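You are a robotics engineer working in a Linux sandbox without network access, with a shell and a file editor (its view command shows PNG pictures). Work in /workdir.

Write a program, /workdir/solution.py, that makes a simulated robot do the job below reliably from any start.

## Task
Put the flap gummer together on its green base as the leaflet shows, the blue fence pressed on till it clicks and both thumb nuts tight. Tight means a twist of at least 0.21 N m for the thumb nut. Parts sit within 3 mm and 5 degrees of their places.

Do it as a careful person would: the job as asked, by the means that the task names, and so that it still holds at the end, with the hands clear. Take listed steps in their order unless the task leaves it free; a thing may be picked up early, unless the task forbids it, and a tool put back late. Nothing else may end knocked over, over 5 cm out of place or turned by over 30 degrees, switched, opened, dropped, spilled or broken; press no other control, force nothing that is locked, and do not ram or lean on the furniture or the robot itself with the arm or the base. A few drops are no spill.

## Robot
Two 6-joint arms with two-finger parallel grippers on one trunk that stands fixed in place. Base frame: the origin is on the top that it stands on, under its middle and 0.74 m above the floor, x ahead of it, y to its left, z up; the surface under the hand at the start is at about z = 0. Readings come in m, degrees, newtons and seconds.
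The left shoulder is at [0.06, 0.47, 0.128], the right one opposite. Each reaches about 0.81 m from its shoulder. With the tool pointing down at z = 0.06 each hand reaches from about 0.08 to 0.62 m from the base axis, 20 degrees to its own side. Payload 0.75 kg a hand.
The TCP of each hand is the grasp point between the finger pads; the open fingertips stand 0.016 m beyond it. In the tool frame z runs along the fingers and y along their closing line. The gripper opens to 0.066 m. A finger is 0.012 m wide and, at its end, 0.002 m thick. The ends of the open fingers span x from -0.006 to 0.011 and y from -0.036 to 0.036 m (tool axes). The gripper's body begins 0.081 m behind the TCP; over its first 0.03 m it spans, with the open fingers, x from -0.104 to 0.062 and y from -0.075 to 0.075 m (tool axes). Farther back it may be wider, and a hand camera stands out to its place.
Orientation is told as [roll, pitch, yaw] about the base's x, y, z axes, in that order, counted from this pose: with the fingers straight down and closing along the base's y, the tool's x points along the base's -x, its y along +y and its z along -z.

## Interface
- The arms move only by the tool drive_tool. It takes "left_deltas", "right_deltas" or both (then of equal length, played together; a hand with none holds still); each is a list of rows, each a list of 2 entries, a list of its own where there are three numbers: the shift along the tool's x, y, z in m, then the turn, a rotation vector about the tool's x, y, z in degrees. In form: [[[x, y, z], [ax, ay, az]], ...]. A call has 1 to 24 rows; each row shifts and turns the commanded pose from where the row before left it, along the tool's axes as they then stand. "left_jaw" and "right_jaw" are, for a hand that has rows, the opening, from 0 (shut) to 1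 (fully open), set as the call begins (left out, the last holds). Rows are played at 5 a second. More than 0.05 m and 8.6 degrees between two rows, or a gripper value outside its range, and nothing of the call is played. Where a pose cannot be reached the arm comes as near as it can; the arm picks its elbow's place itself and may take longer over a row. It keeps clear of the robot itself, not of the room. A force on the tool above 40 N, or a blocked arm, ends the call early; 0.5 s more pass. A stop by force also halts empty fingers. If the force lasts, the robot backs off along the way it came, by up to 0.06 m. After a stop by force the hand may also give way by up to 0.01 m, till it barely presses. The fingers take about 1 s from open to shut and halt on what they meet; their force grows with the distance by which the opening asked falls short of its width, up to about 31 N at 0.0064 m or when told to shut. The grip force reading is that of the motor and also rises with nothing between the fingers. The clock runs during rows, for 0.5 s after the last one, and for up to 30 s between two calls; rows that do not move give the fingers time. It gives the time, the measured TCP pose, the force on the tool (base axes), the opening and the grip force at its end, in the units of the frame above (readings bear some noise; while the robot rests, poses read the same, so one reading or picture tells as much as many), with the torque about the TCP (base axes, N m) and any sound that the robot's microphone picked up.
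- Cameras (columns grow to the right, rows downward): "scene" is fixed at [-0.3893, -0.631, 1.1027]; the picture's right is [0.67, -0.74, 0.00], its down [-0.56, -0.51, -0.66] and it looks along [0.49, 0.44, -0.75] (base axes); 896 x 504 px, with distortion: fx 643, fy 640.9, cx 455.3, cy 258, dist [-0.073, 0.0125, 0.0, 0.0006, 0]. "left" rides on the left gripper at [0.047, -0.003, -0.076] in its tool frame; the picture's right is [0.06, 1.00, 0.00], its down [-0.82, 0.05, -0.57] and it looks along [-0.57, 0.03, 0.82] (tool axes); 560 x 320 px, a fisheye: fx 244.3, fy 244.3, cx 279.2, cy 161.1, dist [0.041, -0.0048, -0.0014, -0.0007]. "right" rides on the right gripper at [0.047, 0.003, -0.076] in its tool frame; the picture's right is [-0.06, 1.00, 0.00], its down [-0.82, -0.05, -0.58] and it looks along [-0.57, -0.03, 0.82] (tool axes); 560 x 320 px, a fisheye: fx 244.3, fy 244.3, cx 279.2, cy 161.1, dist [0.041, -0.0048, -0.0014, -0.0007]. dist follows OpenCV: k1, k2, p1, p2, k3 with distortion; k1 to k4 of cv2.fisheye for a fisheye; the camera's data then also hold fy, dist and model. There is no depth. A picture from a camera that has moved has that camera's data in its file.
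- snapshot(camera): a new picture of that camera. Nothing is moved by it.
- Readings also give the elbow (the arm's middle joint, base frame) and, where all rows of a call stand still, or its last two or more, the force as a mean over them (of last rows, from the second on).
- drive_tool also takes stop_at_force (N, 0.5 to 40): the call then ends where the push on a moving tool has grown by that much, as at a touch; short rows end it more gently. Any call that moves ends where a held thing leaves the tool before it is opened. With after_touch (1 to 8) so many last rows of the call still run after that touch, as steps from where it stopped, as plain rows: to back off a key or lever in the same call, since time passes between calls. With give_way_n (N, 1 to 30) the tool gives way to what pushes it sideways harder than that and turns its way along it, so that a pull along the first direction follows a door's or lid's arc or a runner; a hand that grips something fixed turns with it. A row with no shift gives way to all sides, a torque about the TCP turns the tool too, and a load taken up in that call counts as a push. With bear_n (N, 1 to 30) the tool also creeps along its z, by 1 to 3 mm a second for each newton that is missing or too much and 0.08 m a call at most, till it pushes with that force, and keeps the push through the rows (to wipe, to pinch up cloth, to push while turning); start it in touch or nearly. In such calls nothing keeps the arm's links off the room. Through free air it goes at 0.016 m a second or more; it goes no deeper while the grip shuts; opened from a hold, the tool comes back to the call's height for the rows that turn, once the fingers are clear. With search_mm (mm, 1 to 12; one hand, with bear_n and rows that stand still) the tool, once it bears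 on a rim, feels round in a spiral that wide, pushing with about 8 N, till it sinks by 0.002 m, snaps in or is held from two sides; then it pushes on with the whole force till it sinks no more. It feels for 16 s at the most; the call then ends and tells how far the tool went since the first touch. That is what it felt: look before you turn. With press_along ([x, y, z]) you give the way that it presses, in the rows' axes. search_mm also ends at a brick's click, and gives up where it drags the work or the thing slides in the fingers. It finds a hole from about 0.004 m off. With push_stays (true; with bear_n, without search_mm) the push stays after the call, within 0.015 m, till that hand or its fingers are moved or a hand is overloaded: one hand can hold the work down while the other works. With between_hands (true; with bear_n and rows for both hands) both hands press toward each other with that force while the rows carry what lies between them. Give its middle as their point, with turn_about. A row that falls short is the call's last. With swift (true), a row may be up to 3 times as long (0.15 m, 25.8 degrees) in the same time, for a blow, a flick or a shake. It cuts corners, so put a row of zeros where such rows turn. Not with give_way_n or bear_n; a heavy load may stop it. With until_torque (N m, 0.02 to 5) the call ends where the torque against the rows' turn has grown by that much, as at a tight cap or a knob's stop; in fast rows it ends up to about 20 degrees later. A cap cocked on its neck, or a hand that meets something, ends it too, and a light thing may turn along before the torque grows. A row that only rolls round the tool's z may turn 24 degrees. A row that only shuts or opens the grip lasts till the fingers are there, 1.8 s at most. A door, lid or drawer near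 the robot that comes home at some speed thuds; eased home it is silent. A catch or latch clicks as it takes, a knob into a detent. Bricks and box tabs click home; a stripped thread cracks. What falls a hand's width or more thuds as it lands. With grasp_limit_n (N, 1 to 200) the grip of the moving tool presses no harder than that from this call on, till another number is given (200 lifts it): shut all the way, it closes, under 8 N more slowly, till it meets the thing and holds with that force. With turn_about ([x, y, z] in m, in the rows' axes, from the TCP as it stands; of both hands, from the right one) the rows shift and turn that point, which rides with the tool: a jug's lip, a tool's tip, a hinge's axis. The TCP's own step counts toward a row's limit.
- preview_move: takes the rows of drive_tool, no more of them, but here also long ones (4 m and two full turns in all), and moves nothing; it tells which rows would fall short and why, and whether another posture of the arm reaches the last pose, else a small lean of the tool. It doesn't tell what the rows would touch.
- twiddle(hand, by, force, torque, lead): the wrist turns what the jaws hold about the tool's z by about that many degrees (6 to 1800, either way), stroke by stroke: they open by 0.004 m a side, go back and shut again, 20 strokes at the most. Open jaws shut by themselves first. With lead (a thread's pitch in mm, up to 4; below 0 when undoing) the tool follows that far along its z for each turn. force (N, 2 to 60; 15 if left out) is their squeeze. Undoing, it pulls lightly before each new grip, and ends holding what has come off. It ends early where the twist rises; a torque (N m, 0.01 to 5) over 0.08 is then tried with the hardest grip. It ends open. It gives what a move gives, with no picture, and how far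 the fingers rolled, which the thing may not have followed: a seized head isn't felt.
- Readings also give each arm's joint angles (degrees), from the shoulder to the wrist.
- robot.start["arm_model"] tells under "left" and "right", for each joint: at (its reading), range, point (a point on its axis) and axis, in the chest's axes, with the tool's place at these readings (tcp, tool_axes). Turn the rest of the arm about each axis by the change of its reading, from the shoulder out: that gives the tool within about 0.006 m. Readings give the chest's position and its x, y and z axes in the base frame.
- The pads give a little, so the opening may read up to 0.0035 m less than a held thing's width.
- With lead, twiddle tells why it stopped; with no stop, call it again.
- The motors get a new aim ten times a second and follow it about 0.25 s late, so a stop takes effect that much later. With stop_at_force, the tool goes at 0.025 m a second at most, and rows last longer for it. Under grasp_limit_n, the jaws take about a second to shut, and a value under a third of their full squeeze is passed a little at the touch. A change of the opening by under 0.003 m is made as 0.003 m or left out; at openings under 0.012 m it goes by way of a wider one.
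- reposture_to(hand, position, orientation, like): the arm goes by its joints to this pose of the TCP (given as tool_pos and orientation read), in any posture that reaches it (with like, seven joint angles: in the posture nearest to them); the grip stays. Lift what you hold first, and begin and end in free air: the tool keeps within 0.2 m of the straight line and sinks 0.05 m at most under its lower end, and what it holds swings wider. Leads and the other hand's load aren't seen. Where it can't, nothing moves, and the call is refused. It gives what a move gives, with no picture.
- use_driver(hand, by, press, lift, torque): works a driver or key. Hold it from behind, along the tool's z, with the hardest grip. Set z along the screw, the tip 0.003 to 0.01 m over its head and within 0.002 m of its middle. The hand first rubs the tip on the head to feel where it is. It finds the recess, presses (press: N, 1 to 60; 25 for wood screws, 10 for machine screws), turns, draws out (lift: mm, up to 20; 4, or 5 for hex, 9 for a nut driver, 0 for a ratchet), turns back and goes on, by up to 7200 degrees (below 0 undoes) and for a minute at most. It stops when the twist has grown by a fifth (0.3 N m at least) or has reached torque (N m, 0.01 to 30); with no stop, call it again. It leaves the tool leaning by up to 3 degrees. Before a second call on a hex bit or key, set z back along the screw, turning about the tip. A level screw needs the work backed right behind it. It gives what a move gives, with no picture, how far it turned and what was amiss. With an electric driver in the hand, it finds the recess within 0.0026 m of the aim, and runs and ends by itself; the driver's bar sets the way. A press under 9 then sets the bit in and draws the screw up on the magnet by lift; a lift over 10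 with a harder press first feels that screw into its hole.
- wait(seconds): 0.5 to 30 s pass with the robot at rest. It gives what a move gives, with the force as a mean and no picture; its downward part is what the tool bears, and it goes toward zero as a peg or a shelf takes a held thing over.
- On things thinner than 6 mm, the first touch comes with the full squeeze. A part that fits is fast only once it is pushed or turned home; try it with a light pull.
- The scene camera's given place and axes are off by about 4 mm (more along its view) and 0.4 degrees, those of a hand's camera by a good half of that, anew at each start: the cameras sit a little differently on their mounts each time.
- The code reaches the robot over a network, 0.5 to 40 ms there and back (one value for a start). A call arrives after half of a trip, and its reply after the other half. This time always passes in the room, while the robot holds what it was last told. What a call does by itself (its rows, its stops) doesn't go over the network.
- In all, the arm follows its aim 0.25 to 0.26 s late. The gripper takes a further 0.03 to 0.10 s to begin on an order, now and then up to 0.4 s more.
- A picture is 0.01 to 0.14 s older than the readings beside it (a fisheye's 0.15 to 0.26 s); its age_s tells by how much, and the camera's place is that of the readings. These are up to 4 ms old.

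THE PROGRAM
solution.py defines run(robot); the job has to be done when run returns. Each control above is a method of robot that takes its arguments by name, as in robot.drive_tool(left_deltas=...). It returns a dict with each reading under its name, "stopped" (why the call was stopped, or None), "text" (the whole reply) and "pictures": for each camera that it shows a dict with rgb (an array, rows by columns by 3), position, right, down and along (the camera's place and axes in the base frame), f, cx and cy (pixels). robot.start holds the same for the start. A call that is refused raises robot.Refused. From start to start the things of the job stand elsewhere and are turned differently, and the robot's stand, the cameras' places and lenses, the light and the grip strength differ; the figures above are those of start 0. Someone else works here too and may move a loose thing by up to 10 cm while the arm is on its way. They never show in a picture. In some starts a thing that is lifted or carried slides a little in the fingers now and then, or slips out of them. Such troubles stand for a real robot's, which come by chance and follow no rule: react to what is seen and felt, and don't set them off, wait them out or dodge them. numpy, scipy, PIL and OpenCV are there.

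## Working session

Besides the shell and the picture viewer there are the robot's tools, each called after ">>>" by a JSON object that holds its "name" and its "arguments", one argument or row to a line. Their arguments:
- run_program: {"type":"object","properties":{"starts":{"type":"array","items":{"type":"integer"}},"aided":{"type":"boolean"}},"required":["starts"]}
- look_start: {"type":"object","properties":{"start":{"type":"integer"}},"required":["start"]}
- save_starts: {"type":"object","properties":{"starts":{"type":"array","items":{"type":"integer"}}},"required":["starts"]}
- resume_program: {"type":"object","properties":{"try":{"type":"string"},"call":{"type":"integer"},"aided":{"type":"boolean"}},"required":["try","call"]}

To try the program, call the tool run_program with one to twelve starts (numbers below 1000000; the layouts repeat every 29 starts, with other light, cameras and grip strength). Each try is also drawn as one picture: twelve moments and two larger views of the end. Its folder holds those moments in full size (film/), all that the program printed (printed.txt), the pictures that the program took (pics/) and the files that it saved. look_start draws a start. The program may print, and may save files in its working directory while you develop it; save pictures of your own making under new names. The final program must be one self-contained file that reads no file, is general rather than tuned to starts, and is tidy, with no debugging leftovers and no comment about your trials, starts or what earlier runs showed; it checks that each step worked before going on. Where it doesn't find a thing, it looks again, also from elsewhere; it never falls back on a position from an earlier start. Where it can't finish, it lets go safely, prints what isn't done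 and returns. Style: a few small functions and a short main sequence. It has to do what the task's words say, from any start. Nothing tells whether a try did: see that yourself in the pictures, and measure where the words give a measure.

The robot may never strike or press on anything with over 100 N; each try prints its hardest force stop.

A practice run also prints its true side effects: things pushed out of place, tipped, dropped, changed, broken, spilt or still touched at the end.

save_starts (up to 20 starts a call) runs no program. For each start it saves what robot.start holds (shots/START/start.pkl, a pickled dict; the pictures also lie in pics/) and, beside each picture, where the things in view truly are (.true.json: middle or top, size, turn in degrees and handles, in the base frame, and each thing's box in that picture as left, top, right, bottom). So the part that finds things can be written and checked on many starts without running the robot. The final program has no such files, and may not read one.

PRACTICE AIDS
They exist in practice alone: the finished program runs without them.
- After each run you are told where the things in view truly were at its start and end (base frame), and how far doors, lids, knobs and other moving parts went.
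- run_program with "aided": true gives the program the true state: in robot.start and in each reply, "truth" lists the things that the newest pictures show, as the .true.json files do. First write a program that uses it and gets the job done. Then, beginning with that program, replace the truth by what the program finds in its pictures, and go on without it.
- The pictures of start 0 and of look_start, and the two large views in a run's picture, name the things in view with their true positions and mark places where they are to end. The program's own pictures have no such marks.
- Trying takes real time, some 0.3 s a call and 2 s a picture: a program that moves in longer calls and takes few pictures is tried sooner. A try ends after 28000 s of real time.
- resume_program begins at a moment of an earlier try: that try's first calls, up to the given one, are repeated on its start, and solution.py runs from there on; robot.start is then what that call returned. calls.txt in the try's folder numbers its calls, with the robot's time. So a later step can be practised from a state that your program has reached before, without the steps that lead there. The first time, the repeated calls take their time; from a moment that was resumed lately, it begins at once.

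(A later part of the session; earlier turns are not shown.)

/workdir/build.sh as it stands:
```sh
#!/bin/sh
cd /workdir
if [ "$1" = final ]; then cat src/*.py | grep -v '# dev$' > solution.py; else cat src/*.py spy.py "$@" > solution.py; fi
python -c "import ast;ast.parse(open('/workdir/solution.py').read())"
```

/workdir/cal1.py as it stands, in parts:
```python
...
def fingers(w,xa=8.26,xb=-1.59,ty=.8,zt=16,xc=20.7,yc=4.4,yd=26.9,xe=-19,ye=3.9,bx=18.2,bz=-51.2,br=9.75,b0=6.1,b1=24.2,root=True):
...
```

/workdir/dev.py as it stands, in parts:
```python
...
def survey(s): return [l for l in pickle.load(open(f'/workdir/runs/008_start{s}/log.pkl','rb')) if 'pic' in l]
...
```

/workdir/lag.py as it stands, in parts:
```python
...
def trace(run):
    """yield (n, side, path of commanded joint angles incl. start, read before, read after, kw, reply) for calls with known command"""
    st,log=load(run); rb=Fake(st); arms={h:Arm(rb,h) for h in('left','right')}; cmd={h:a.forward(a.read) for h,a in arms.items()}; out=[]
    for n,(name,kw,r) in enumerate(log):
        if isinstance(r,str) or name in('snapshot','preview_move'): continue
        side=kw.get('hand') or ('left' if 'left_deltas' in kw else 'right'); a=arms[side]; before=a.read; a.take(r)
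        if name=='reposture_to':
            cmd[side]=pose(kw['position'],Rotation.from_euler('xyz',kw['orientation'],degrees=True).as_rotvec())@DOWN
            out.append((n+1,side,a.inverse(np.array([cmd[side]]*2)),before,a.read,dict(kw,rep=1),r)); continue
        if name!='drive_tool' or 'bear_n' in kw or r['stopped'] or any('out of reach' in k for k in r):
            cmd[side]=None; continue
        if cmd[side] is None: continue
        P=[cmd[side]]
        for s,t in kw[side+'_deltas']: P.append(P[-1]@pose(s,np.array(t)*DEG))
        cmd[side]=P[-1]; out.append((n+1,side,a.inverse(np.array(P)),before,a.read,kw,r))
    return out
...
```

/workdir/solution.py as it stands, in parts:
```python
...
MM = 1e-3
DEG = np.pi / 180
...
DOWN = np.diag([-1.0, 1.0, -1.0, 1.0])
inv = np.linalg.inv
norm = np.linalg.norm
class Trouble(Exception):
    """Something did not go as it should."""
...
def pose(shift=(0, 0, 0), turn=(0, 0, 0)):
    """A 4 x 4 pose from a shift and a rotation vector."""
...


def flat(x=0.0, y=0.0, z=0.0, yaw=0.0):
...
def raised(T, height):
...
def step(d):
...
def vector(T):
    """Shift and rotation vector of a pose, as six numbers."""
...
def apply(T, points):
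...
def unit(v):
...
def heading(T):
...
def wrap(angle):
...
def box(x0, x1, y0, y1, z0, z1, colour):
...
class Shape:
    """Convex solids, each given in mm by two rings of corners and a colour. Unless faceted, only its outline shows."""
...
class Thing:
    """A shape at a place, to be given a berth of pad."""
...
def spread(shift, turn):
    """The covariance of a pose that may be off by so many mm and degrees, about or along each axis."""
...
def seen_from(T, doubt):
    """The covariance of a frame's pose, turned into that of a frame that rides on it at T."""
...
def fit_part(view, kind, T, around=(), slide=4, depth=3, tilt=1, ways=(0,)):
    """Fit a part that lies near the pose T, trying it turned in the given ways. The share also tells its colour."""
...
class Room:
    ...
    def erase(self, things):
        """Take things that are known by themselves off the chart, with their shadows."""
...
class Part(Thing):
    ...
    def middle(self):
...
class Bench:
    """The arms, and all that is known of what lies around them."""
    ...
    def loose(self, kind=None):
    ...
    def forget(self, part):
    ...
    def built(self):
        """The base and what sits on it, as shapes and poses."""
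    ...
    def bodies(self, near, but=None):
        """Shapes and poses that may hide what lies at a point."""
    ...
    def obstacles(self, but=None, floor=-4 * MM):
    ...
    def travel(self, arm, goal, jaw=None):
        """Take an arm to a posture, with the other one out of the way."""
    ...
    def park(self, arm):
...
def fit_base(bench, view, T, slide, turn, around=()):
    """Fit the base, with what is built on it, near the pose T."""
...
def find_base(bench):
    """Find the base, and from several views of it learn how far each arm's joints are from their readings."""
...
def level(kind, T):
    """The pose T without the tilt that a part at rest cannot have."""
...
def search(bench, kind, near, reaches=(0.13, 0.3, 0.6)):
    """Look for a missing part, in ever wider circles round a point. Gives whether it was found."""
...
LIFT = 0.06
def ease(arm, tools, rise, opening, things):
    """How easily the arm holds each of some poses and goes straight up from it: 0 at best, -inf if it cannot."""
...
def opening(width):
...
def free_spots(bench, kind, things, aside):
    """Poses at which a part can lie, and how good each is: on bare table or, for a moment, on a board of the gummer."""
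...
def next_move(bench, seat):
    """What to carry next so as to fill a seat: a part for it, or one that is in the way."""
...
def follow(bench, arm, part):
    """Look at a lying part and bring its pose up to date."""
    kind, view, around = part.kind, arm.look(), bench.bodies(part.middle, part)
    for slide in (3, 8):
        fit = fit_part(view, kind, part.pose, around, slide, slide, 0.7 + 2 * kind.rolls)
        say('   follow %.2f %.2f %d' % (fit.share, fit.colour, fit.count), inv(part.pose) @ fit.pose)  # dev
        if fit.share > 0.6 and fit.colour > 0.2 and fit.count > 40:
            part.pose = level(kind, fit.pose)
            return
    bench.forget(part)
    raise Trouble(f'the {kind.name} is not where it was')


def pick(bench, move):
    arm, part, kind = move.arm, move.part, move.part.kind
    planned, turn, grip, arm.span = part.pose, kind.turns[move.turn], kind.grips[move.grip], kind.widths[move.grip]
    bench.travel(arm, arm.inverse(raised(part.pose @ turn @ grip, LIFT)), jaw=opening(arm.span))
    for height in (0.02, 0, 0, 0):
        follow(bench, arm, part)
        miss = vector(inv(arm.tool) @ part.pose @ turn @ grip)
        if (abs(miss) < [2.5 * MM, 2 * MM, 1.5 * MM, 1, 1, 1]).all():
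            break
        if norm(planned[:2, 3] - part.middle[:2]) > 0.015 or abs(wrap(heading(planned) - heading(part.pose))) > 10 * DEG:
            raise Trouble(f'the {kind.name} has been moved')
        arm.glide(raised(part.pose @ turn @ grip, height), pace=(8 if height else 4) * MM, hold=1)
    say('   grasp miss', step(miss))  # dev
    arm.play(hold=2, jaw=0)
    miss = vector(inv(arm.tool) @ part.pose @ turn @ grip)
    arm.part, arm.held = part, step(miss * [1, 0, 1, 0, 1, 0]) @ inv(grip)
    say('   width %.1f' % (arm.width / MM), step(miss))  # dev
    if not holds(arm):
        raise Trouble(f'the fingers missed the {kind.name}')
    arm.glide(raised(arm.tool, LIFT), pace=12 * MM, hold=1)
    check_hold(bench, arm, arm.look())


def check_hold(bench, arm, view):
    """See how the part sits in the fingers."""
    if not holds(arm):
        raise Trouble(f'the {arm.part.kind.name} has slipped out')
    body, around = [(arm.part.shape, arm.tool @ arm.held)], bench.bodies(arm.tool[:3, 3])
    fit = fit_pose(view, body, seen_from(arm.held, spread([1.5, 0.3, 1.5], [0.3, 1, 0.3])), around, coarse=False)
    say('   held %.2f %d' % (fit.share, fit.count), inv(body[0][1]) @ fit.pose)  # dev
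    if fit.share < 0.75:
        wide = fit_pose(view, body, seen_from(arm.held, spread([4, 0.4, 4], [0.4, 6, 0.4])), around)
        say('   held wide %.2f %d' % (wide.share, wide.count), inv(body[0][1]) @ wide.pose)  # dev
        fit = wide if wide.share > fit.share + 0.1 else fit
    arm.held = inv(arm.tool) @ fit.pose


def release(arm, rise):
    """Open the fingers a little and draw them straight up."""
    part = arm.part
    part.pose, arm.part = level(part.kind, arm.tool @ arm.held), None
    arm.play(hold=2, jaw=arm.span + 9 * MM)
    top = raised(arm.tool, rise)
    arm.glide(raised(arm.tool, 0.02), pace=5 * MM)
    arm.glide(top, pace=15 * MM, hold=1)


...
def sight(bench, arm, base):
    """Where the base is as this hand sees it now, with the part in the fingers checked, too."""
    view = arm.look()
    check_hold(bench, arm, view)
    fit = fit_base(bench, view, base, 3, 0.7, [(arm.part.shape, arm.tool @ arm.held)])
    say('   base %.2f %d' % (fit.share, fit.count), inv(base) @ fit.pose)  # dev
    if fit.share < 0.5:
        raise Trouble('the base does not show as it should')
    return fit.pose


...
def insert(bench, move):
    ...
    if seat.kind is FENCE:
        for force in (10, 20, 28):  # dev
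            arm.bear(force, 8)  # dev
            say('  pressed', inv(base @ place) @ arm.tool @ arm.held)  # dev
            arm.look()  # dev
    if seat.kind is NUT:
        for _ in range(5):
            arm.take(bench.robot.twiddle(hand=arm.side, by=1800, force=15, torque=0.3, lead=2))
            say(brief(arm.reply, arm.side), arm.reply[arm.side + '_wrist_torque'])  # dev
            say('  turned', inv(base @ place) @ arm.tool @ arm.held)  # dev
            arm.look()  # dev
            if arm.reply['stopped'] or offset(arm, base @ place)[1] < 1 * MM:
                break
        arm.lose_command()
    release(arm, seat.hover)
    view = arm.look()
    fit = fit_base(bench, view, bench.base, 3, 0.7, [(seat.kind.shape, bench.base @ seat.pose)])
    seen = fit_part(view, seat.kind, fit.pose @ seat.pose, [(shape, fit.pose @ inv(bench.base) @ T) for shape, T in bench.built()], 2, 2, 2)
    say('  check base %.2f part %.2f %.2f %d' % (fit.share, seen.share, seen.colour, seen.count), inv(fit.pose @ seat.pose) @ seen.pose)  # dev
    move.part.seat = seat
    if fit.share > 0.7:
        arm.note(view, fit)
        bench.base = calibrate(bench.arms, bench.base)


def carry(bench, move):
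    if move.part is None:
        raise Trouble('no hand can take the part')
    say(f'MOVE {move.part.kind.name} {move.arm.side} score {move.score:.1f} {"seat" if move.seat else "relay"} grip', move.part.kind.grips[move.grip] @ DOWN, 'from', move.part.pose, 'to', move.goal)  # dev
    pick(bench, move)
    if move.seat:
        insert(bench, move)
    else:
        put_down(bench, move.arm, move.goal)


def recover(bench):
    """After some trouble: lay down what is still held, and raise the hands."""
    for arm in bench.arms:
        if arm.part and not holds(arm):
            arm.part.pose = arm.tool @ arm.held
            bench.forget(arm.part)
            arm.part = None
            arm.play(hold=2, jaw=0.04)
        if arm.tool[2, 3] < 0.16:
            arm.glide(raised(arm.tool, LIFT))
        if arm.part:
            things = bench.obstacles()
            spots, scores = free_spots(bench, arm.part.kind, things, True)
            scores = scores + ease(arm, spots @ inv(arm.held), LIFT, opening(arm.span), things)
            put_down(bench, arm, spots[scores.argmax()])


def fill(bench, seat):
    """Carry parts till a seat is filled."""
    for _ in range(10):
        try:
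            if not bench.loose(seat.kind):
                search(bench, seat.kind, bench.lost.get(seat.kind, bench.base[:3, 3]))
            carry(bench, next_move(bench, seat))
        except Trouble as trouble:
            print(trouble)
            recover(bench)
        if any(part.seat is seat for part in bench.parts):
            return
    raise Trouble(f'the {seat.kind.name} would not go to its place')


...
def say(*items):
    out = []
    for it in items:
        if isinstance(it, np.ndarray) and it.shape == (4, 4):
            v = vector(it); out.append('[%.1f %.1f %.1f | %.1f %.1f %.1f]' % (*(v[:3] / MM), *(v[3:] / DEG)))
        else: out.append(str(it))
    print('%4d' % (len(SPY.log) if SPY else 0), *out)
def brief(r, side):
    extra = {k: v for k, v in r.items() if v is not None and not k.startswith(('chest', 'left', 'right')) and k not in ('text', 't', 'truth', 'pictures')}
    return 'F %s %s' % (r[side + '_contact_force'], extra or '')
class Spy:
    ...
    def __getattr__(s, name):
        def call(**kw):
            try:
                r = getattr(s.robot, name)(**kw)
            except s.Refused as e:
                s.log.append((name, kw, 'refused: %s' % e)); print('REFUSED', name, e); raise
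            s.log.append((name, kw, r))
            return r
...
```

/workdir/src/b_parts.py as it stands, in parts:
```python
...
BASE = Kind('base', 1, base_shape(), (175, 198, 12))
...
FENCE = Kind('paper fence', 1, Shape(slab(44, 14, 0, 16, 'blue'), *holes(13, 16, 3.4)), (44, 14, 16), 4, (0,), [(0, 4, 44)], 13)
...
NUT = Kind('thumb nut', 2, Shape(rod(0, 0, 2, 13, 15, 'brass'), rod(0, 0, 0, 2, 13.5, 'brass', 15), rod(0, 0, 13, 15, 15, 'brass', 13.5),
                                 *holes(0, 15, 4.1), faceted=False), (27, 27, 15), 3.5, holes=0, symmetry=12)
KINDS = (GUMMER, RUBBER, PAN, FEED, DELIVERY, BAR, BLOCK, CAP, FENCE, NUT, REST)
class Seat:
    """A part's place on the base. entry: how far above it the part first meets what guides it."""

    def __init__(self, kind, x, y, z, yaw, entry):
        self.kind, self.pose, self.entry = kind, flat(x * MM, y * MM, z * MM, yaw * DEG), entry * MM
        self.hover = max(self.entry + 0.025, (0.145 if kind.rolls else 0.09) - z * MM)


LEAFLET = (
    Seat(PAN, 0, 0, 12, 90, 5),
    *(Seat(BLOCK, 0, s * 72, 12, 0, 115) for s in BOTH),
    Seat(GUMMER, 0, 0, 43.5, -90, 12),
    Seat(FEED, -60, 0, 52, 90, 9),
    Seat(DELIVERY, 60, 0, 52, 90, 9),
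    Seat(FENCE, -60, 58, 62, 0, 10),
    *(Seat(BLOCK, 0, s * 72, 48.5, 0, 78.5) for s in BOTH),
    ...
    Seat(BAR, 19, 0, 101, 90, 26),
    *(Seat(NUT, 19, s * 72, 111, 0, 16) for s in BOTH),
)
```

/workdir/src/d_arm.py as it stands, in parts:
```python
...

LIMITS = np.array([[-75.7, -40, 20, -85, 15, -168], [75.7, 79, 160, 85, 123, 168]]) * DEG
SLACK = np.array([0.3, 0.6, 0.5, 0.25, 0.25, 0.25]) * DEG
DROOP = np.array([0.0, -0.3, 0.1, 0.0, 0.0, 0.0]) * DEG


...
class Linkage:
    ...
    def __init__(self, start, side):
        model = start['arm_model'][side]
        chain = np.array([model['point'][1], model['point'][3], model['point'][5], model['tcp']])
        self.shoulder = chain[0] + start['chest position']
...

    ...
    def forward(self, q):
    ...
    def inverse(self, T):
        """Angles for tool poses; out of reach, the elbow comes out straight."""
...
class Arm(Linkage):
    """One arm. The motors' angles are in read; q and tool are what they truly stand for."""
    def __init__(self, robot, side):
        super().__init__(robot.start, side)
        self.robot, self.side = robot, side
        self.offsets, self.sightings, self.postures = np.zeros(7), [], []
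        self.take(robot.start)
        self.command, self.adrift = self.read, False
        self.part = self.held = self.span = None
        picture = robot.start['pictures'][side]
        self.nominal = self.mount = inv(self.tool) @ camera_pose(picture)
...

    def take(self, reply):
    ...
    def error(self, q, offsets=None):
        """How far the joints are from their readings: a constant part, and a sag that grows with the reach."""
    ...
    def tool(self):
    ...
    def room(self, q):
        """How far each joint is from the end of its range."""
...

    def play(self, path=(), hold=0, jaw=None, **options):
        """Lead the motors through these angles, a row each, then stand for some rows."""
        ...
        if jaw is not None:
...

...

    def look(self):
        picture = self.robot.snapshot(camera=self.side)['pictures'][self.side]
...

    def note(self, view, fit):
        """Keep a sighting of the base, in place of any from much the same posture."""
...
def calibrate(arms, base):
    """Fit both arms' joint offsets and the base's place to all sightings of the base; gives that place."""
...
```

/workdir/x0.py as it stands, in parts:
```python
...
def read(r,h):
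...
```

View /workdir/v/a.png

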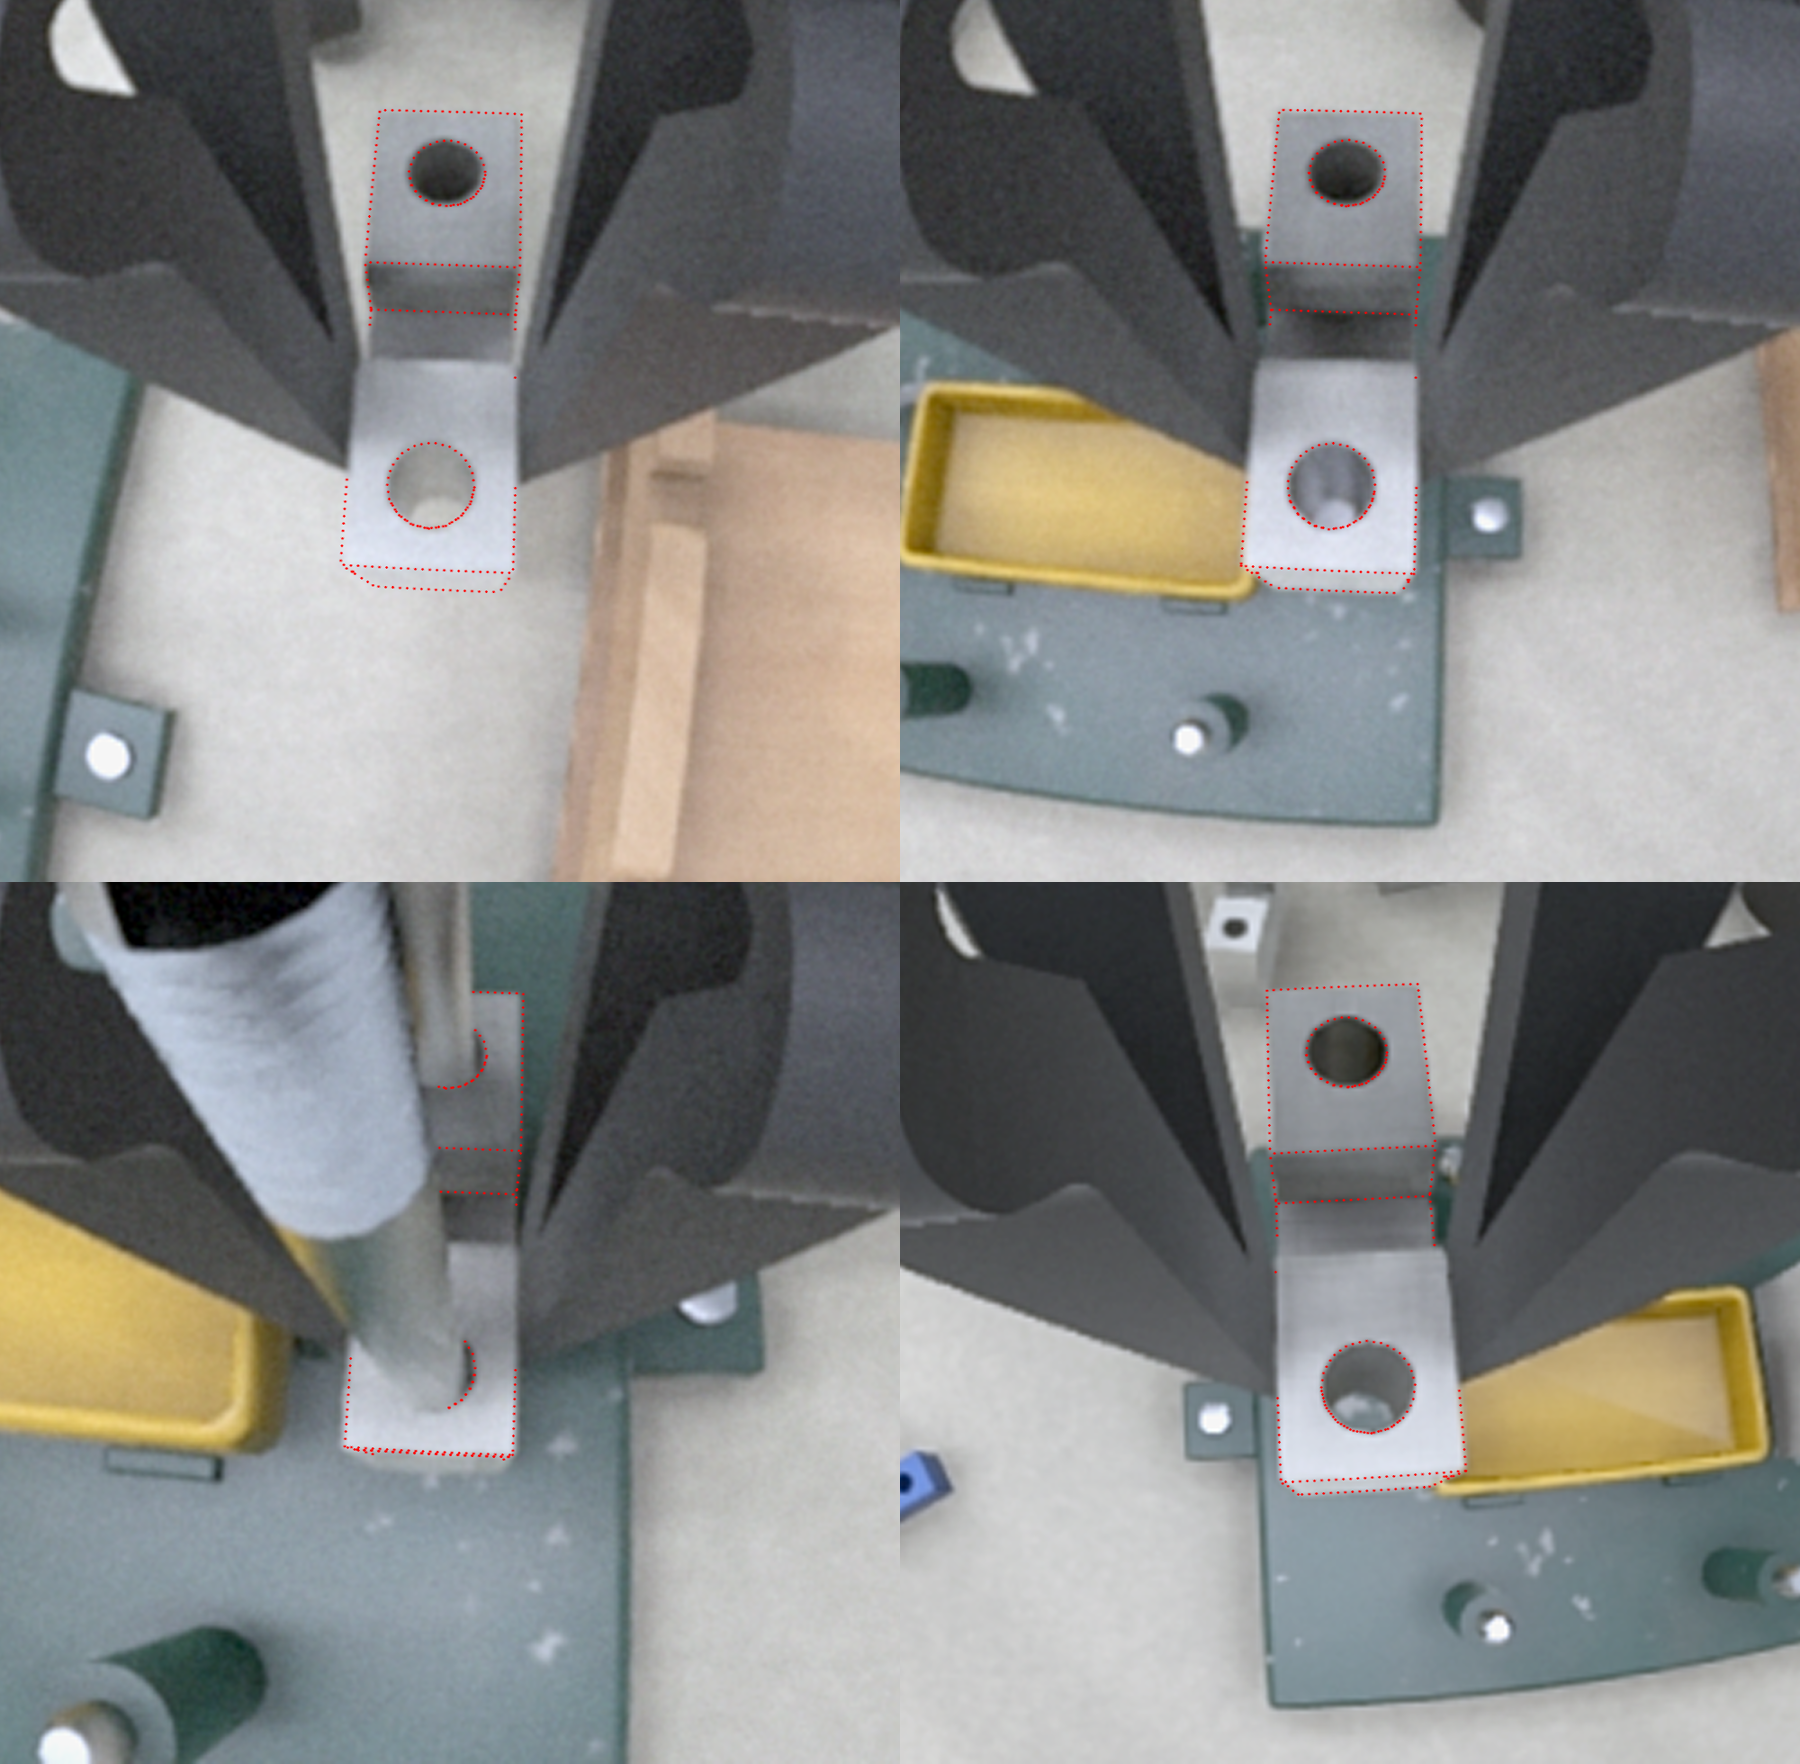

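```bash
cd /workdir && cp -r src src_old2 && python - <<'E'
p='/workdir/src/d_arm.py'; s=open(p).read()
s=s.replace("""SLACK = np.array([0.3, 0.6, 0.5, 0.25, 0.25, 0.25]) * DEG
DROOP = np.array([0.0, -0.3, 0.1, 0.0, 0.0, 0.0]) * DEG
""","")
s=s.replace("""        self.command, self.adrift = self.read, False
        self.part = self.held = self.span = None
""","""        self.command, self.adrift, self.learned = self.read, True, np.zeros((2, 6))
        self.part = self.held = self.grip = self.span = None
""")
a=s.index("    def play(self, path=()"); b=s.index("    def look(self):")
s=s[:a]+'''    def call(self, control, **arguments):
        """Use one of the robot's controls; gives why it stopped short, if it did."""
        try:
            self.take(getattr(self.robot, control)(**arguments))
        except self.robot.Refused as refusal:
            raise Trouble(f'{control} was refused: {refusal}')
        why = self.reply['stopped'] or next((text for name, text in self.reply.items() if 'out of reach' in name), None)
        if why:
            self.command, self.adrift = self.read, True
        return why

    def rows(self, aims):
        """Rows for drive_tool that lead the motors by the joints through some angles."""
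        path = [self.command]
        for aim in aims:
            line = self.forward(np.linspace(path[-1], aim, 21))
            d = vector(inv(line[:-1]) @ line[1:]) * 20
            count = max(norm(d[:, :3], axis=1).max() / 0.042, norm(d[:, 3:], axis=1).max() / (8.2 * DEG))
            path += list(np.linspace(path[-1], aim, int(count) + 2)[1:])
        poses = self.forward(np.array(path))
        return [[d[:3].tolist(), (d[3:] / DEG).tolist()] for d in (vector(inv(a) @ b) for a, b in zip(poses, poses[1:]))]

    def play(self, aims=(), hold=0, jaw=None, **options):
        """Aim the motors at these angles in turn, then stand for some rows."""
        rows = self.rows(aims) + [STILL] * hold
        if jaw is not None:
            options[self.side + '_jaw'] = float(min(jaw / 0.066, 1))
        for first in range(0, len(rows), 24):
            if why := self.call('drive_tool', **{self.side + '_deltas': rows[first:first + 24]}, **options):
                raise Trouble(f'the {self.side} arm stopped: {why}')
        self.command = aims[-1] if len(aims) else self.command
        if abs(self.command - self.read).max() > 6 * DEG:
            self.command, self.adrift = self.read, True
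            raise Trouble(f'the {self.side} arm did not get where it was sent')

    def lead(self, q, way):
        """How far a motor's aim has to be ahead of its joint: against the load, and against friction on its way."""
        upper, fore = np.sin(q[..., 1, None]), np.sin(q[..., 1, None] + q[..., 2, None])
        load = [0, 0.49, 0.12, 0, 0, 0] - upper * [0, 0.95, 0, 0, 0, 0] - fore * [0, 1.08, 0.77, 0, 0, 0]
        friction = [0.24, 0.4, 0.48, 0.12, 0.17, 0.28] + abs(upper) * [0, 0.53, 0, 0, 0, 0]
        return load * DEG + self.learned[0] + way * np.maximum(friction * DEG + self.learned[1], 0)

    def steer(self, postures, learn=False, **options):
        """Take the joints through some postures; in free air, learn from how short of the last one they end."""
        q = np.vstack([self.q, *postures])
        way = np.clip(np.diff(q, axis=0) * len(postures) / (0.05 * DEG), -1, 1)
        self.play(q[1:] - self.error(q[1:]) + self.lead(q[1:], way), **options)
        short = np.clip(q[-1] - self.q, -0.4 * DEG, 0.4 * DEG)
        if learn and not self.adrift:
            self.learned += 0.25 * np.array([short, short * way[-1]])

    def lose_command(self):
        """After a call that moved the aim by itself: guess it from the readings, as after a move down."""
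        down = self.inverse(raised(self.tool, -2 * MM)) - self.q
        self.command, self.adrift = self.read + self.lead(self.q, np.clip(down / (0.05 * DEG), -1, 1)), True

    def swing(self, postures, **options):
        """Go briskly by the joints through some postures, after making sure of the motors' aim."""
        if self.adrift:
            aim = self.forward(self.command)
            turn = Rotation.from_matrix((aim @ DOWN)[:3, :3]).as_euler('xyz', degrees=True)
            self.adrift = False
            self.call('reposture_to', hand=self.side, position=aim[:3, 3].tolist(), orientation=turn.tolist(),
                      like=self.reply[self.side + '_joint angles'])
        self.steer(postures, **options)

    def glide(self, T, pace=8 * MM, learn=True, **options):
        """Go gently and straight to a pose."""
        d = vector(inv(self.tool) @ T)
        count = int(max(norm(d[:3]), norm(d[3:]) * 0.15) / pace) + 1
        q = self.inverse(np.array([self.tool @ step(d * k) for k in np.linspace(0, 1, count + 1)]))
        if (self.room(q[-1]) < np.array([-0.6, -2, -7, -20, -2, -6]) * DEG).any() or abs(np.diff(q, axis=0)).max() > 1:
            raise Trouble(f'the {self.side} arm does not reach')
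        self.steer(q[1:], learn, **options)

    def trim(self, goal, held, tolerance):
        """Turn the wrist's joints, which move finest, till a dip would bring a held frame to a goal. Gives the steps."""
        for count in range(6):
            q, change = self.q, np.zeros(6)
            for _ in range(2):
                frames = self.forward(q + change + np.eye(7, 6, -1) * 1e-4) @ held
                misses = vector(inv(goal) @ frames)[:, [0, 1, 2, 5]] * [1, 1, 1, 0.06]
                slopes = (misses[1:] - misses[0]).T / 1e-4 * [0, 1, 0, 1, 1, 1]
                change -= np.linalg.solve(slopes.T @ slopes + np.eye(6) * 1e-4, slopes.T @ misses[0])
            change[1] = 0
            say('      trim', (change / DEG).round(2), (slopes @ change / MM).round(1))  # dev
            if norm((slopes @ change)[[0, 1, 3]]) < tolerance:
                break
            self.steer([q + np.clip(change, -2 * DEG, 2 * DEG)], learn=True)
        return count

    def dip(self, depth, learn=False):
        """Lower the hand by the upper arm alone, which adds no error to the side."""
        turn = depth / norm(self.tool[:2, 3] - self.shoulder[:2]) * np.eye(6)[1]
        self.steer(np.linspace(self.q, self.q + turn, int(abs(depth) / (4 * MM)) + 2)[1:], learn)

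    def bear(self, force, rows, **options):
        """Press straight down, going as far as that takes it."""
        below = self.inverse(raised(self.tool, -0.02))
        way = unit(apply(inv(self.forward(self.read)), self.forward(below - self.error(below))[:3, 3]))
        if not self.call('drive_tool', **{self.side + '_deltas': [STILL] * rows}, bear_n=force, press_along=way.tolist(), **options):
            self.lose_command()
        say('      bear', force, options, brief(self.reply, self.side))  # dev

'''+s[b:]
s=s.replace("""LIMITS = np.array(""","""STILL = [[0, 0, 0], [0, 0, 0]]
LIMITS = np.array(""")
open(p,'w').write(s)
E
cat > src/h_handling.py <<'E'


# ---------------------------------------------------------------- handling

def holds(arm):
    return arm.part is not None and -5 * MM < arm.width - arm.span < 3 * MM


def pinched(held, grip):
    """The pose in the hand nearest to held that the fingers allow: they centre a part and turn it square to them."""
    return step(vector(held @ grip) * [1, 0, 1, 0, 1, 0]) @ inv(grip)


def follow(bench, arm, part):
    """Look at a lying part and bring its pose up to date."""
    kind, view, around = part.kind, arm.look(), bench.bodies(part.middle, part)
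    for slide in (3, 8):
        fit = fit_part(view, kind, part.pose, around, slide, slide, 0.7 + 2 * kind.rolls)
        say('   follow %.2f %.2f %d' % (fit.share, fit.colour, fit.count), inv(part.pose) @ fit.pose)  # dev
        if fit.share > 0.55 and fit.colour > 0.2 and fit.count > 40:
            part.pose = level(kind, fit.pose)
            return
    bench.forget(part)
    raise Trouble(f'the {kind.name} is not where it was')


def pick(bench, move):
    arm, part, kind = move.arm, move.part, move.part.kind
    planned, turn, arm.grip, arm.span = part.pose, kind.turns[move.turn], kind.grips[move.grip], kind.widths[move.grip]
    bench.travel(arm, arm.inverse(raised(part.pose @ turn @ arm.grip, LIFT)), jaw=opening(arm.span))
    for height in (24 * MM, 5 * MM):
        follow(bench, arm, part)
        if norm(planned[:2, 3] - part.middle[:2]) > 0.016 or abs(wrap(heading(planned) - heading(part.pose))) > 10 * DEG:
            raise Trouble(f'the {kind.name} has been moved')
        arm.glide(raised(part.pose @ turn @ arm.grip, height), pace=7 * MM, hold=1)
    follow(bench, arm, part)
    grasp = part.pose @ turn @ arm.grip
    upright = inv(grasp) @ flat(*grasp[:3, 3])
    arm.trim(grasp @ upright, upright, 1.2 * MM)
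    for _ in range(3):
        if abs(arm.tool[2, 3] - grasp[2, 3]) > 1.2 * MM:
            arm.dip(arm.tool[2, 3] - grasp[2, 3], learn=True)
    say('   grasp miss', inv(arm.tool) @ grasp)  # dev
    arm.play(hold=2, jaw=0)
    arm.part, arm.held = part, pinched(inv(arm.tool) @ part.pose @ turn, arm.grip)
    say('   width %.1f' % (arm.width / MM), arm.held @ arm.grip)  # dev
    if not holds(arm):
        raise Trouble(f'the fingers missed the {kind.name}')
    arm.glide(raised(arm.tool, LIFT), pace=12 * MM, learn=False, hold=1)
    check_hold(bench, arm, arm.look())


def check_hold(bench, arm, view):
    """See how the part sits in the fingers."""
    if not holds(arm):
        raise Trouble(f'the {arm.part.kind.name} has slipped out')
    held = pinched(arm.held, arm.grip)
    body, around = [(arm.part.shape, arm.tool @ held)], bench.bodies(arm.tool[:3, 3])
    fit = fit_pose(view, body, seen_from(held, spread([1.5, 0.3, 1.5], [0.3, 1, 0.3])), around, coarse=False)
    say('   held %.2f %d' % (fit.share, fit.count), inv(arm.tool) @ fit.pose @ arm.grip)  # dev
    if fit.share < 0.75:
        wide = fit_pose(view, body, seen_from(held, spread([4, 0.4, 4], [0.4, 6, 0.4])), around)
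        say('   held wide %.2f %d' % (wide.share, wide.count), inv(arm.tool) @ wide.pose @ arm.grip)  # dev
        fit = wide if wide.share > fit.share + 0.1 else fit
    arm.held = inv(arm.tool) @ fit.pose


def release(arm, rise):
    """Open the fingers a little and draw them straight up."""
    part = arm.part
    part.pose, arm.part = level(part.kind, arm.tool @ arm.held), None
    arm.steer([arm.q], hold=2, jaw=arm.span + 9 * MM)
    top = raised(arm.tool, rise)
    arm.glide(raised(arm.tool, 0.02), pace=5 * MM, learn=False)
    arm.glide(top, pace=15 * MM, hold=1)


def height(arm, goal):
    """How high the held part is over a goal."""
    return (inv(goal) @ arm.tool @ arm.held)[2, 3]


def lower(arm, goal, aim):
    """Take the held part straight down from the height aim, till it is at its goal or holds the arm back."""
    while aim > -2 * MM or height(arm, goal) > 1 * MM:
        aim = max(aim - 25 * MM, min(aim - 3 * MM, -2 * MM))
        arm.glide(raised(goal @ inv(arm.held), aim), pace=5 * MM, learn=False)
        say('   lowered %.0f' % (aim / MM), inv(goal) @ arm.tool @ arm.held, brief(arm.reply, arm.side))  # dev
        if height(arm, goal) > aim + 9 * MM:
            break


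def put_down(bench, arm, goal):
    bench.travel(arm, arm.inverse(raised(goal @ inv(arm.held), LIFT)))
    check_hold(bench, arm, arm.look())
    arm.glide(raised(goal @ inv(arm.held), 10 * MM))
    lower(arm, raised(goal, -2 * MM), 12 * MM)
    release(arm, LIFT)


def sight(bench, arm, base):
    """Where the base is as this hand sees it now, with the part in the fingers checked, too."""
    view = arm.look()
    check_hold(bench, arm, view)
    fit = fit_base(bench, view, base, 3, 0.7, [(arm.part.shape, arm.tool @ arm.held)])
    say('   base %.2f %d' % (fit.share, fit.count), inv(base) @ fit.pose)  # dev
    if fit.share < 0.5:
        raise Trouble('the base does not show as it should')
    return fit.pose


def line_up(bench, arm, entry, base):
    """Bring the held part just over the pose entry on the base; gives the base's pose as seen from there."""
    for _ in range(7):
        base = sight(bench, arm, base)
        miss = vector(inv(base @ entry) @ arm.tool @ arm.held)
        say('  over entry', step(miss))  # dev
        if not 1.5 * MM < miss[2] < 9 * MM or norm(miss[:2]) > 4 * MM or norm(miss[3:5]) > 1.5 * DEG:
            arm.glide(raised(base @ entry @ inv(arm.held), max(5 * MM, 0.2 * miss[2])), pace=6 * MM, hold=1)
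        elif not arm.trim(base @ entry, arm.held, 0.7 * MM):
            break
    return base


def engage(bench, arm, seat, place):
    """Set the held part on its guides and slide it down them; gives the base's pose as seen from there."""
    base, goal = bench.base, raised(place, seat.stop)
    for attempt in range(6):
        base = line_up(bench, arm, raised(place, seat.entry), base)
        entry = base @ raised(place, seat.entry)
        arm.dip(height(arm, entry) + 6 * MM)
        say('  dipped', inv(entry) @ arm.tool @ arm.held, brief(arm.reply, arm.side))  # dev
        if height(arm, entry) > -1.5 * MM and attempt > 1:
            arm.bear(6, 4, search_mm=3)
        if height(arm, entry) < -1.5 * MM:
            lower(arm, base @ goal, height(arm, base @ goal))
            arm.play(hold=1)
            base = sight(bench, arm, base)
            say('  in seat', inv(base @ place) @ arm.tool @ arm.held)  # dev
            if height(arm, base @ goal) < 2.2 * MM:
                return base
        arm.glide(raised(arm.tool, 6 * MM - height(arm, entry)), pace=5 * MM, learn=False, hold=1)
    raise Trouble(f'the {seat.kind.name} does not go onto its guides')


def insert(bench, move):
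    arm, seat, place = move.arm, move.seat, inv(bench.base) @ move.goal
    bench.travel(arm, arm.inverse(raised(move.goal @ inv(arm.held), seat.hover)))
    base = engage(bench, arm, seat, place)
    if seat.kind is FENCE:
        for force in (10, 20, 28):  # dev
            arm.bear(force, 12)  # dev
            say('  pressed', inv(base @ place) @ arm.tool @ arm.held)  # dev
            arm.look()  # dev
    if seat.kind is NUT:
        for _ in range(5):
            why = arm.call('twiddle', hand=arm.side, by=1800, force=15, torque=0.3, lead=2)
            say(brief(arm.reply, arm.side), arm.reply[arm.side + '_wrist_torque'])  # dev
            say('  turned', inv(base @ place) @ arm.tool @ arm.held)  # dev
            arm.look()  # dev
            if why or height(arm, base @ place) < 1 * MM:
                break
        arm.lose_command()
    release(arm, seat.hover)
    view = arm.look()
    fit = fit_base(bench, view, bench.base, 3, 0.7, [(seat.kind.shape, bench.base @ seat.pose)])
    seen = fit_part(view, seat.kind, fit.pose @ seat.pose, [(shape, fit.pose @ inv(bench.base) @ T) for shape, T in bench.built()], 2, 2, 2)
    say('  check base %.2f part %.2f %.2f %d' % (fit.share, seen.share, seen.colour, seen.count), inv(fit.pose @ seat.pose) @ seen.pose)  # dev
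    move.part.seat = seat
    if fit.share > 0.7:
        arm.note(view, fit)
        bench.base = calibrate(bench.arms, bench.base)


def carry(bench, move):
    if move.part is None:
        raise Trouble('no hand can take the part')
    say(f'MOVE {move.part.kind.name} {move.arm.side} score {move.score:.1f} {"seat" if move.seat else "relay"} grip', move.part.kind.grips[move.grip] @ DOWN, 'from', move.part.pose, 'to', move.goal)  # dev
    pick(bench, move)
    if move.seat:
        insert(bench, move)
    else:
        put_down(bench, move.arm, move.goal)


def recover(bench):
    """After some trouble: lay down what is still held, and raise the hands."""
    for arm in bench.arms:
        if arm.part and not holds(arm):
            arm.part.pose = arm.tool @ arm.held
            bench.forget(arm.part)
            arm.part = None
            arm.play(hold=2, jaw=0.04)
        if arm.tool[2, 3] < 0.16:
            arm.glide(raised(arm.tool, LIFT))
        if arm.part:
            things = bench.obstacles()
            spots, scores = free_spots(bench, arm.part.kind, things, True)
            scores = scores + ease(arm, spots @ inv(arm.held), LIFT, opening(arm.span), things)
            put_down(bench, arm, spots[scores.argmax()])


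def fill(bench, seat):
    """Carry parts till a seat is filled."""
    checkpoint(bench, seat)  # dev
    for _ in range(6):
        try:
            if not bench.loose(seat.kind):
                search(bench, seat.kind, bench.lost.get(seat.kind, bench.base[:3, 3]))
            carry(bench, next_move(bench, seat))
        except Trouble as trouble:
            print(trouble)
            recover(bench)
        if any(part.seat is seat for part in bench.parts):
            return
    raise Trouble(f'the {seat.kind.name} would not go to its place')


def run(robot):
    bench = Bench(robot)
    find_base(bench)
    survey(bench)
    say('base', bench.base)  # dev
    for arm in bench.arms: say('offsets', (arm.offsets / DEG).round(1))  # dev
    for part in bench.parts: say(part.kind.name, part.pose)  # dev
    for seat in LEAFLET:
        fill(bench, seat)
    for arm in bench.arms:
        bench.park(arm)
E
python - <<'E'
p='/workdir/src/b_parts.py'; s=open(p).read()
s=s.replace('''    """A part's place on the base. entry: how far above it the part first meets what guides it."""

    def __init__(self, kind, x, y, z, yaw, entry):
        self.kind, self.pose, self.entry = kind, flat(x * MM, y * MM, z * MM, yaw * DEG), entry * MM
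''','''    """A part's place on the base; how far above it the part first meets its guides, and where it stops by itself."""

    def __init__(self, kind, x, y, z, yaw, entry, stop=0):
        self.kind, self.pose, self.entry, self.stop = kind, flat(x * MM, y * MM, z * MM, yaw * DEG), entry * MM, stop * MM
''')
s=s.replace("Seat(FENCE, -60, 58, 62, 0, 10)","Seat(FENCE, -60, 58, 62, 0, 10, 5)").replace("Seat(NUT, 19, s * 72, 111, 0, 16)","Seat(NUT, 19, s * 72, 111, 0, 16, 13)")
open(p,'w').write(s)
E
cat > spy.py <<'E'

# ---- development only: logs every call
import pickle as _pickle, time as _time, traceback as _tb, io as _io, zlib as _zlib, base64 as _b64
np.set_printoptions(suppress=True, linewidth=200)
SPY = None
STATE = None
CHECK = {}
def say(*items):
    out = []
    for it in items:
        if isinstance(it, np.ndarray) and it.shape == (4, 4):
            v = vector(it); out.append('[%.1f %.1f %.1f | %.1f %.1f %.1f]' % (*(v[:3] / MM), *(v[3:] / DEG)))
        else: out.append(str(it))
    print('%4d' % (len(SPY.log) + SPY.first if SPY else 0), *out)
def brief(r, side):
    extra = {k: v for k, v in r.items() if v is not None and not k.startswith(('chest', 'left', 'right')) and k not in ('text', 't', 'truth', 'pictures')}
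    return 'F %s %s' % (r[side + '_contact_force'], extra or '')
def checkpoint(bench, seat):
    if SPY is None: return
    r = bench.room
    CHECK[LEAFLET.index(seat)] = dict(call=len(SPY.log) + SPY.first, base=bench.base, lost={k.name: v for k, v in bench.lost.items()},
        parts=[(p.kind.name, p.pose, LEAFLET.index(p.seat) if p.seat else None) for p in bench.parts],
        arms=[{k: getattr(a, k).copy() if hasattr(getattr(a, k), 'copy') else getattr(a, k) for k in ('offsets', 'sightings', 'command', 'adrift', 'learned', 'mount', 'nominal', 'read', 'width')} for a in bench.arms],
        bare=np.packbits(r.bare), known=np.packbits(r.known), corner=r.corner, sheets=[t.pose for t in r.things[len(r.robot) + 1:]])
def restore(robot, st, start):
    robot.start = dict(start, **{k: v for k, v in robot.start.items() if k not in ('pictures', 'arm_model')})
    now = robot.start; robot.start = start
    b = Bench(robot); robot.start = now; r = b.room
    b.base, b.headroom = st['base'], 0.035
    KN = {k.name: k for k in KINDS}
    for name, T, seat in st['parts']:
        b.parts.append(Part(KN[name], T)); b.parts[-1].seat = None if seat is None else LEAFLET[seat]
    for a, d in zip(b.arms, st['arms']):
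        a.take(now); a.__dict__.update(d)
    n = r.bare.size
    r.bare = np.unpackbits(st['bare'])[:n].reshape(r.bare.shape) > 0; r.known = np.unpackbits(st['known'])[:n].reshape(r.bare.shape) > 0
    r.corner = st['corner']; r.erase([])
    walls = Shape(box(0, 1000, -3000, 1000, -1000, 2000, 'table'), box(-3000, 1000, 0, 1000, -1000, 2000, 'table'))
    r.things = [*r.robot, Thing(walls, flat(*r.corner)), *(Thing(Shape(box(0, 100, -212, 212, 0, 305, 'white')), T) for T in st['sheets'])]
    return b
class Spy:
    def __init__(s, robot):
        s.robot, s.start, s.Refused, s.log, s.first = robot, robot.start, robot.Refused, [], 0
    def __getattr__(s, name):
        def call(**kw):
            try:
                r = getattr(s.robot, name)(**kw)
            except s.Refused as e:
                s.log.append((name, kw, 'refused: %s' % e)); print('REFUSED', name, e); raise
            s.log.append((name, kw, r))
            if r.get('stopped') or any('sound' in k or 'heard' in k for k in r): say('!!', name, brief(r, kw.get('hand') or ('left' if 'left_deltas' in kw else 'right')))
            return r
        return call
FITS = []
_fit_pose = fit_pose
def fit_pose(view, bodies, doubt, around=(), coarse=True):
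    fit = _fit_pose(view, bodies, doubt, around, coarse)
    if SPY is not None and view.fisheye:
        import sys
        names = {id(k.shape): k.name for k in (*KINDS, BASE)}
        pack = lambda bs: [(names.get(id(s)), T) for s, T in bs]
        f = sys._getframe(1); who = [f.f_code.co_name, f.f_back.f_code.co_name]
        FITS.append(dict(n=getattr(view, 'n', 0), who=who, camera=view.pose, tool=view.hiding[0][1] if view.hiding else None, bodies=pack(bodies), around=pack(around), doubt=doubt, coarse=coarse, pose=fit.pose, share=fit.share, count=fit.count))
    return fit
_look = Arm.look
def _look2(self):
    v = _look(self); v.n = len(SPY.log) if SPY else 0
    return v
Arm.look = _look2
_run = run
def run(robot):
    global SPY
    SPY = Spy(robot); start = robot.start
    try:
        if STATE:
            st, start, first, last = _pickle.loads(_zlib.decompress(_b64.b64decode(STATE))); SPY.first = st['call']
            resumed(restore(SPY, st, start), first, last)
        else:
            _run(SPY)
    except Exception:
        print(_tb.format_exc())
    finally:
        print('\n' * 40 + 'cpu', round(_time.process_time()), 'calls', len(SPY.log))
        _pickle.dump((start, SPY.log), open('log.pkl', 'wb')); _pickle.dump(CHECK, open('check.pkl', 'wb')); _pickle.dump(FITS, open('fits.pkl', 'wb'))
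def resumed(bench, first, last):
    for seat in LEAFLET[first:last]:
        fill(bench, seat)
    for arm in bench.arms:
        bench.park(arm)
E
cat > resume.py <<'E'
"""resume.py RUN FIRST [LAST] [extra.py]: builds a solution.py that goes on from a checkpoint"""
import sys,pickle,glob,zlib,base64,os
d=glob.glob(f'/workdir/runs/{sys.argv[1]}*')[0]; first=int(sys.argv[2]); last=int(sys.argv[3]) if len(sys.argv)>3 else 99
st=pickle.load(open(d+'/check.pkl','rb'))[first]; start=pickle.load(open(d+'/log.pkl','rb'))[0]
for p in start['pictures'].values(): p['rgb']=p['rgb']//8*8
open('/workdir/state.py','w').write('STATE = %r\n'%base64.b64encode(zlib.compress(pickle.dumps((st,start,first,last)))))
os.system('/workdir/build.sh state.py '+' '.join(sys.argv[4:]))
print('try',os.path.basename(d),'call',st['call'],os.path.getsize('/workdir/solution.py'))
E
./build.sh && python -c "
import dev" && head -5 runs/012_start6/calls.txt | cut -c1-200; sed -n 63,67p runs/012_start6/calls.txt | cut -c1-200
```

```text
1 2.9 s drive_tool
2 6.0 s drive_tool
3 6.0 s snapshot
4 8.7 s drive_tool
5 8.7 s snapshot
63 109.1 s snapshot
64 127.2 s drive_tool
65 127.2 s snapshot
66 129.0 s drive_tool
67 129.0 s snapshot
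```

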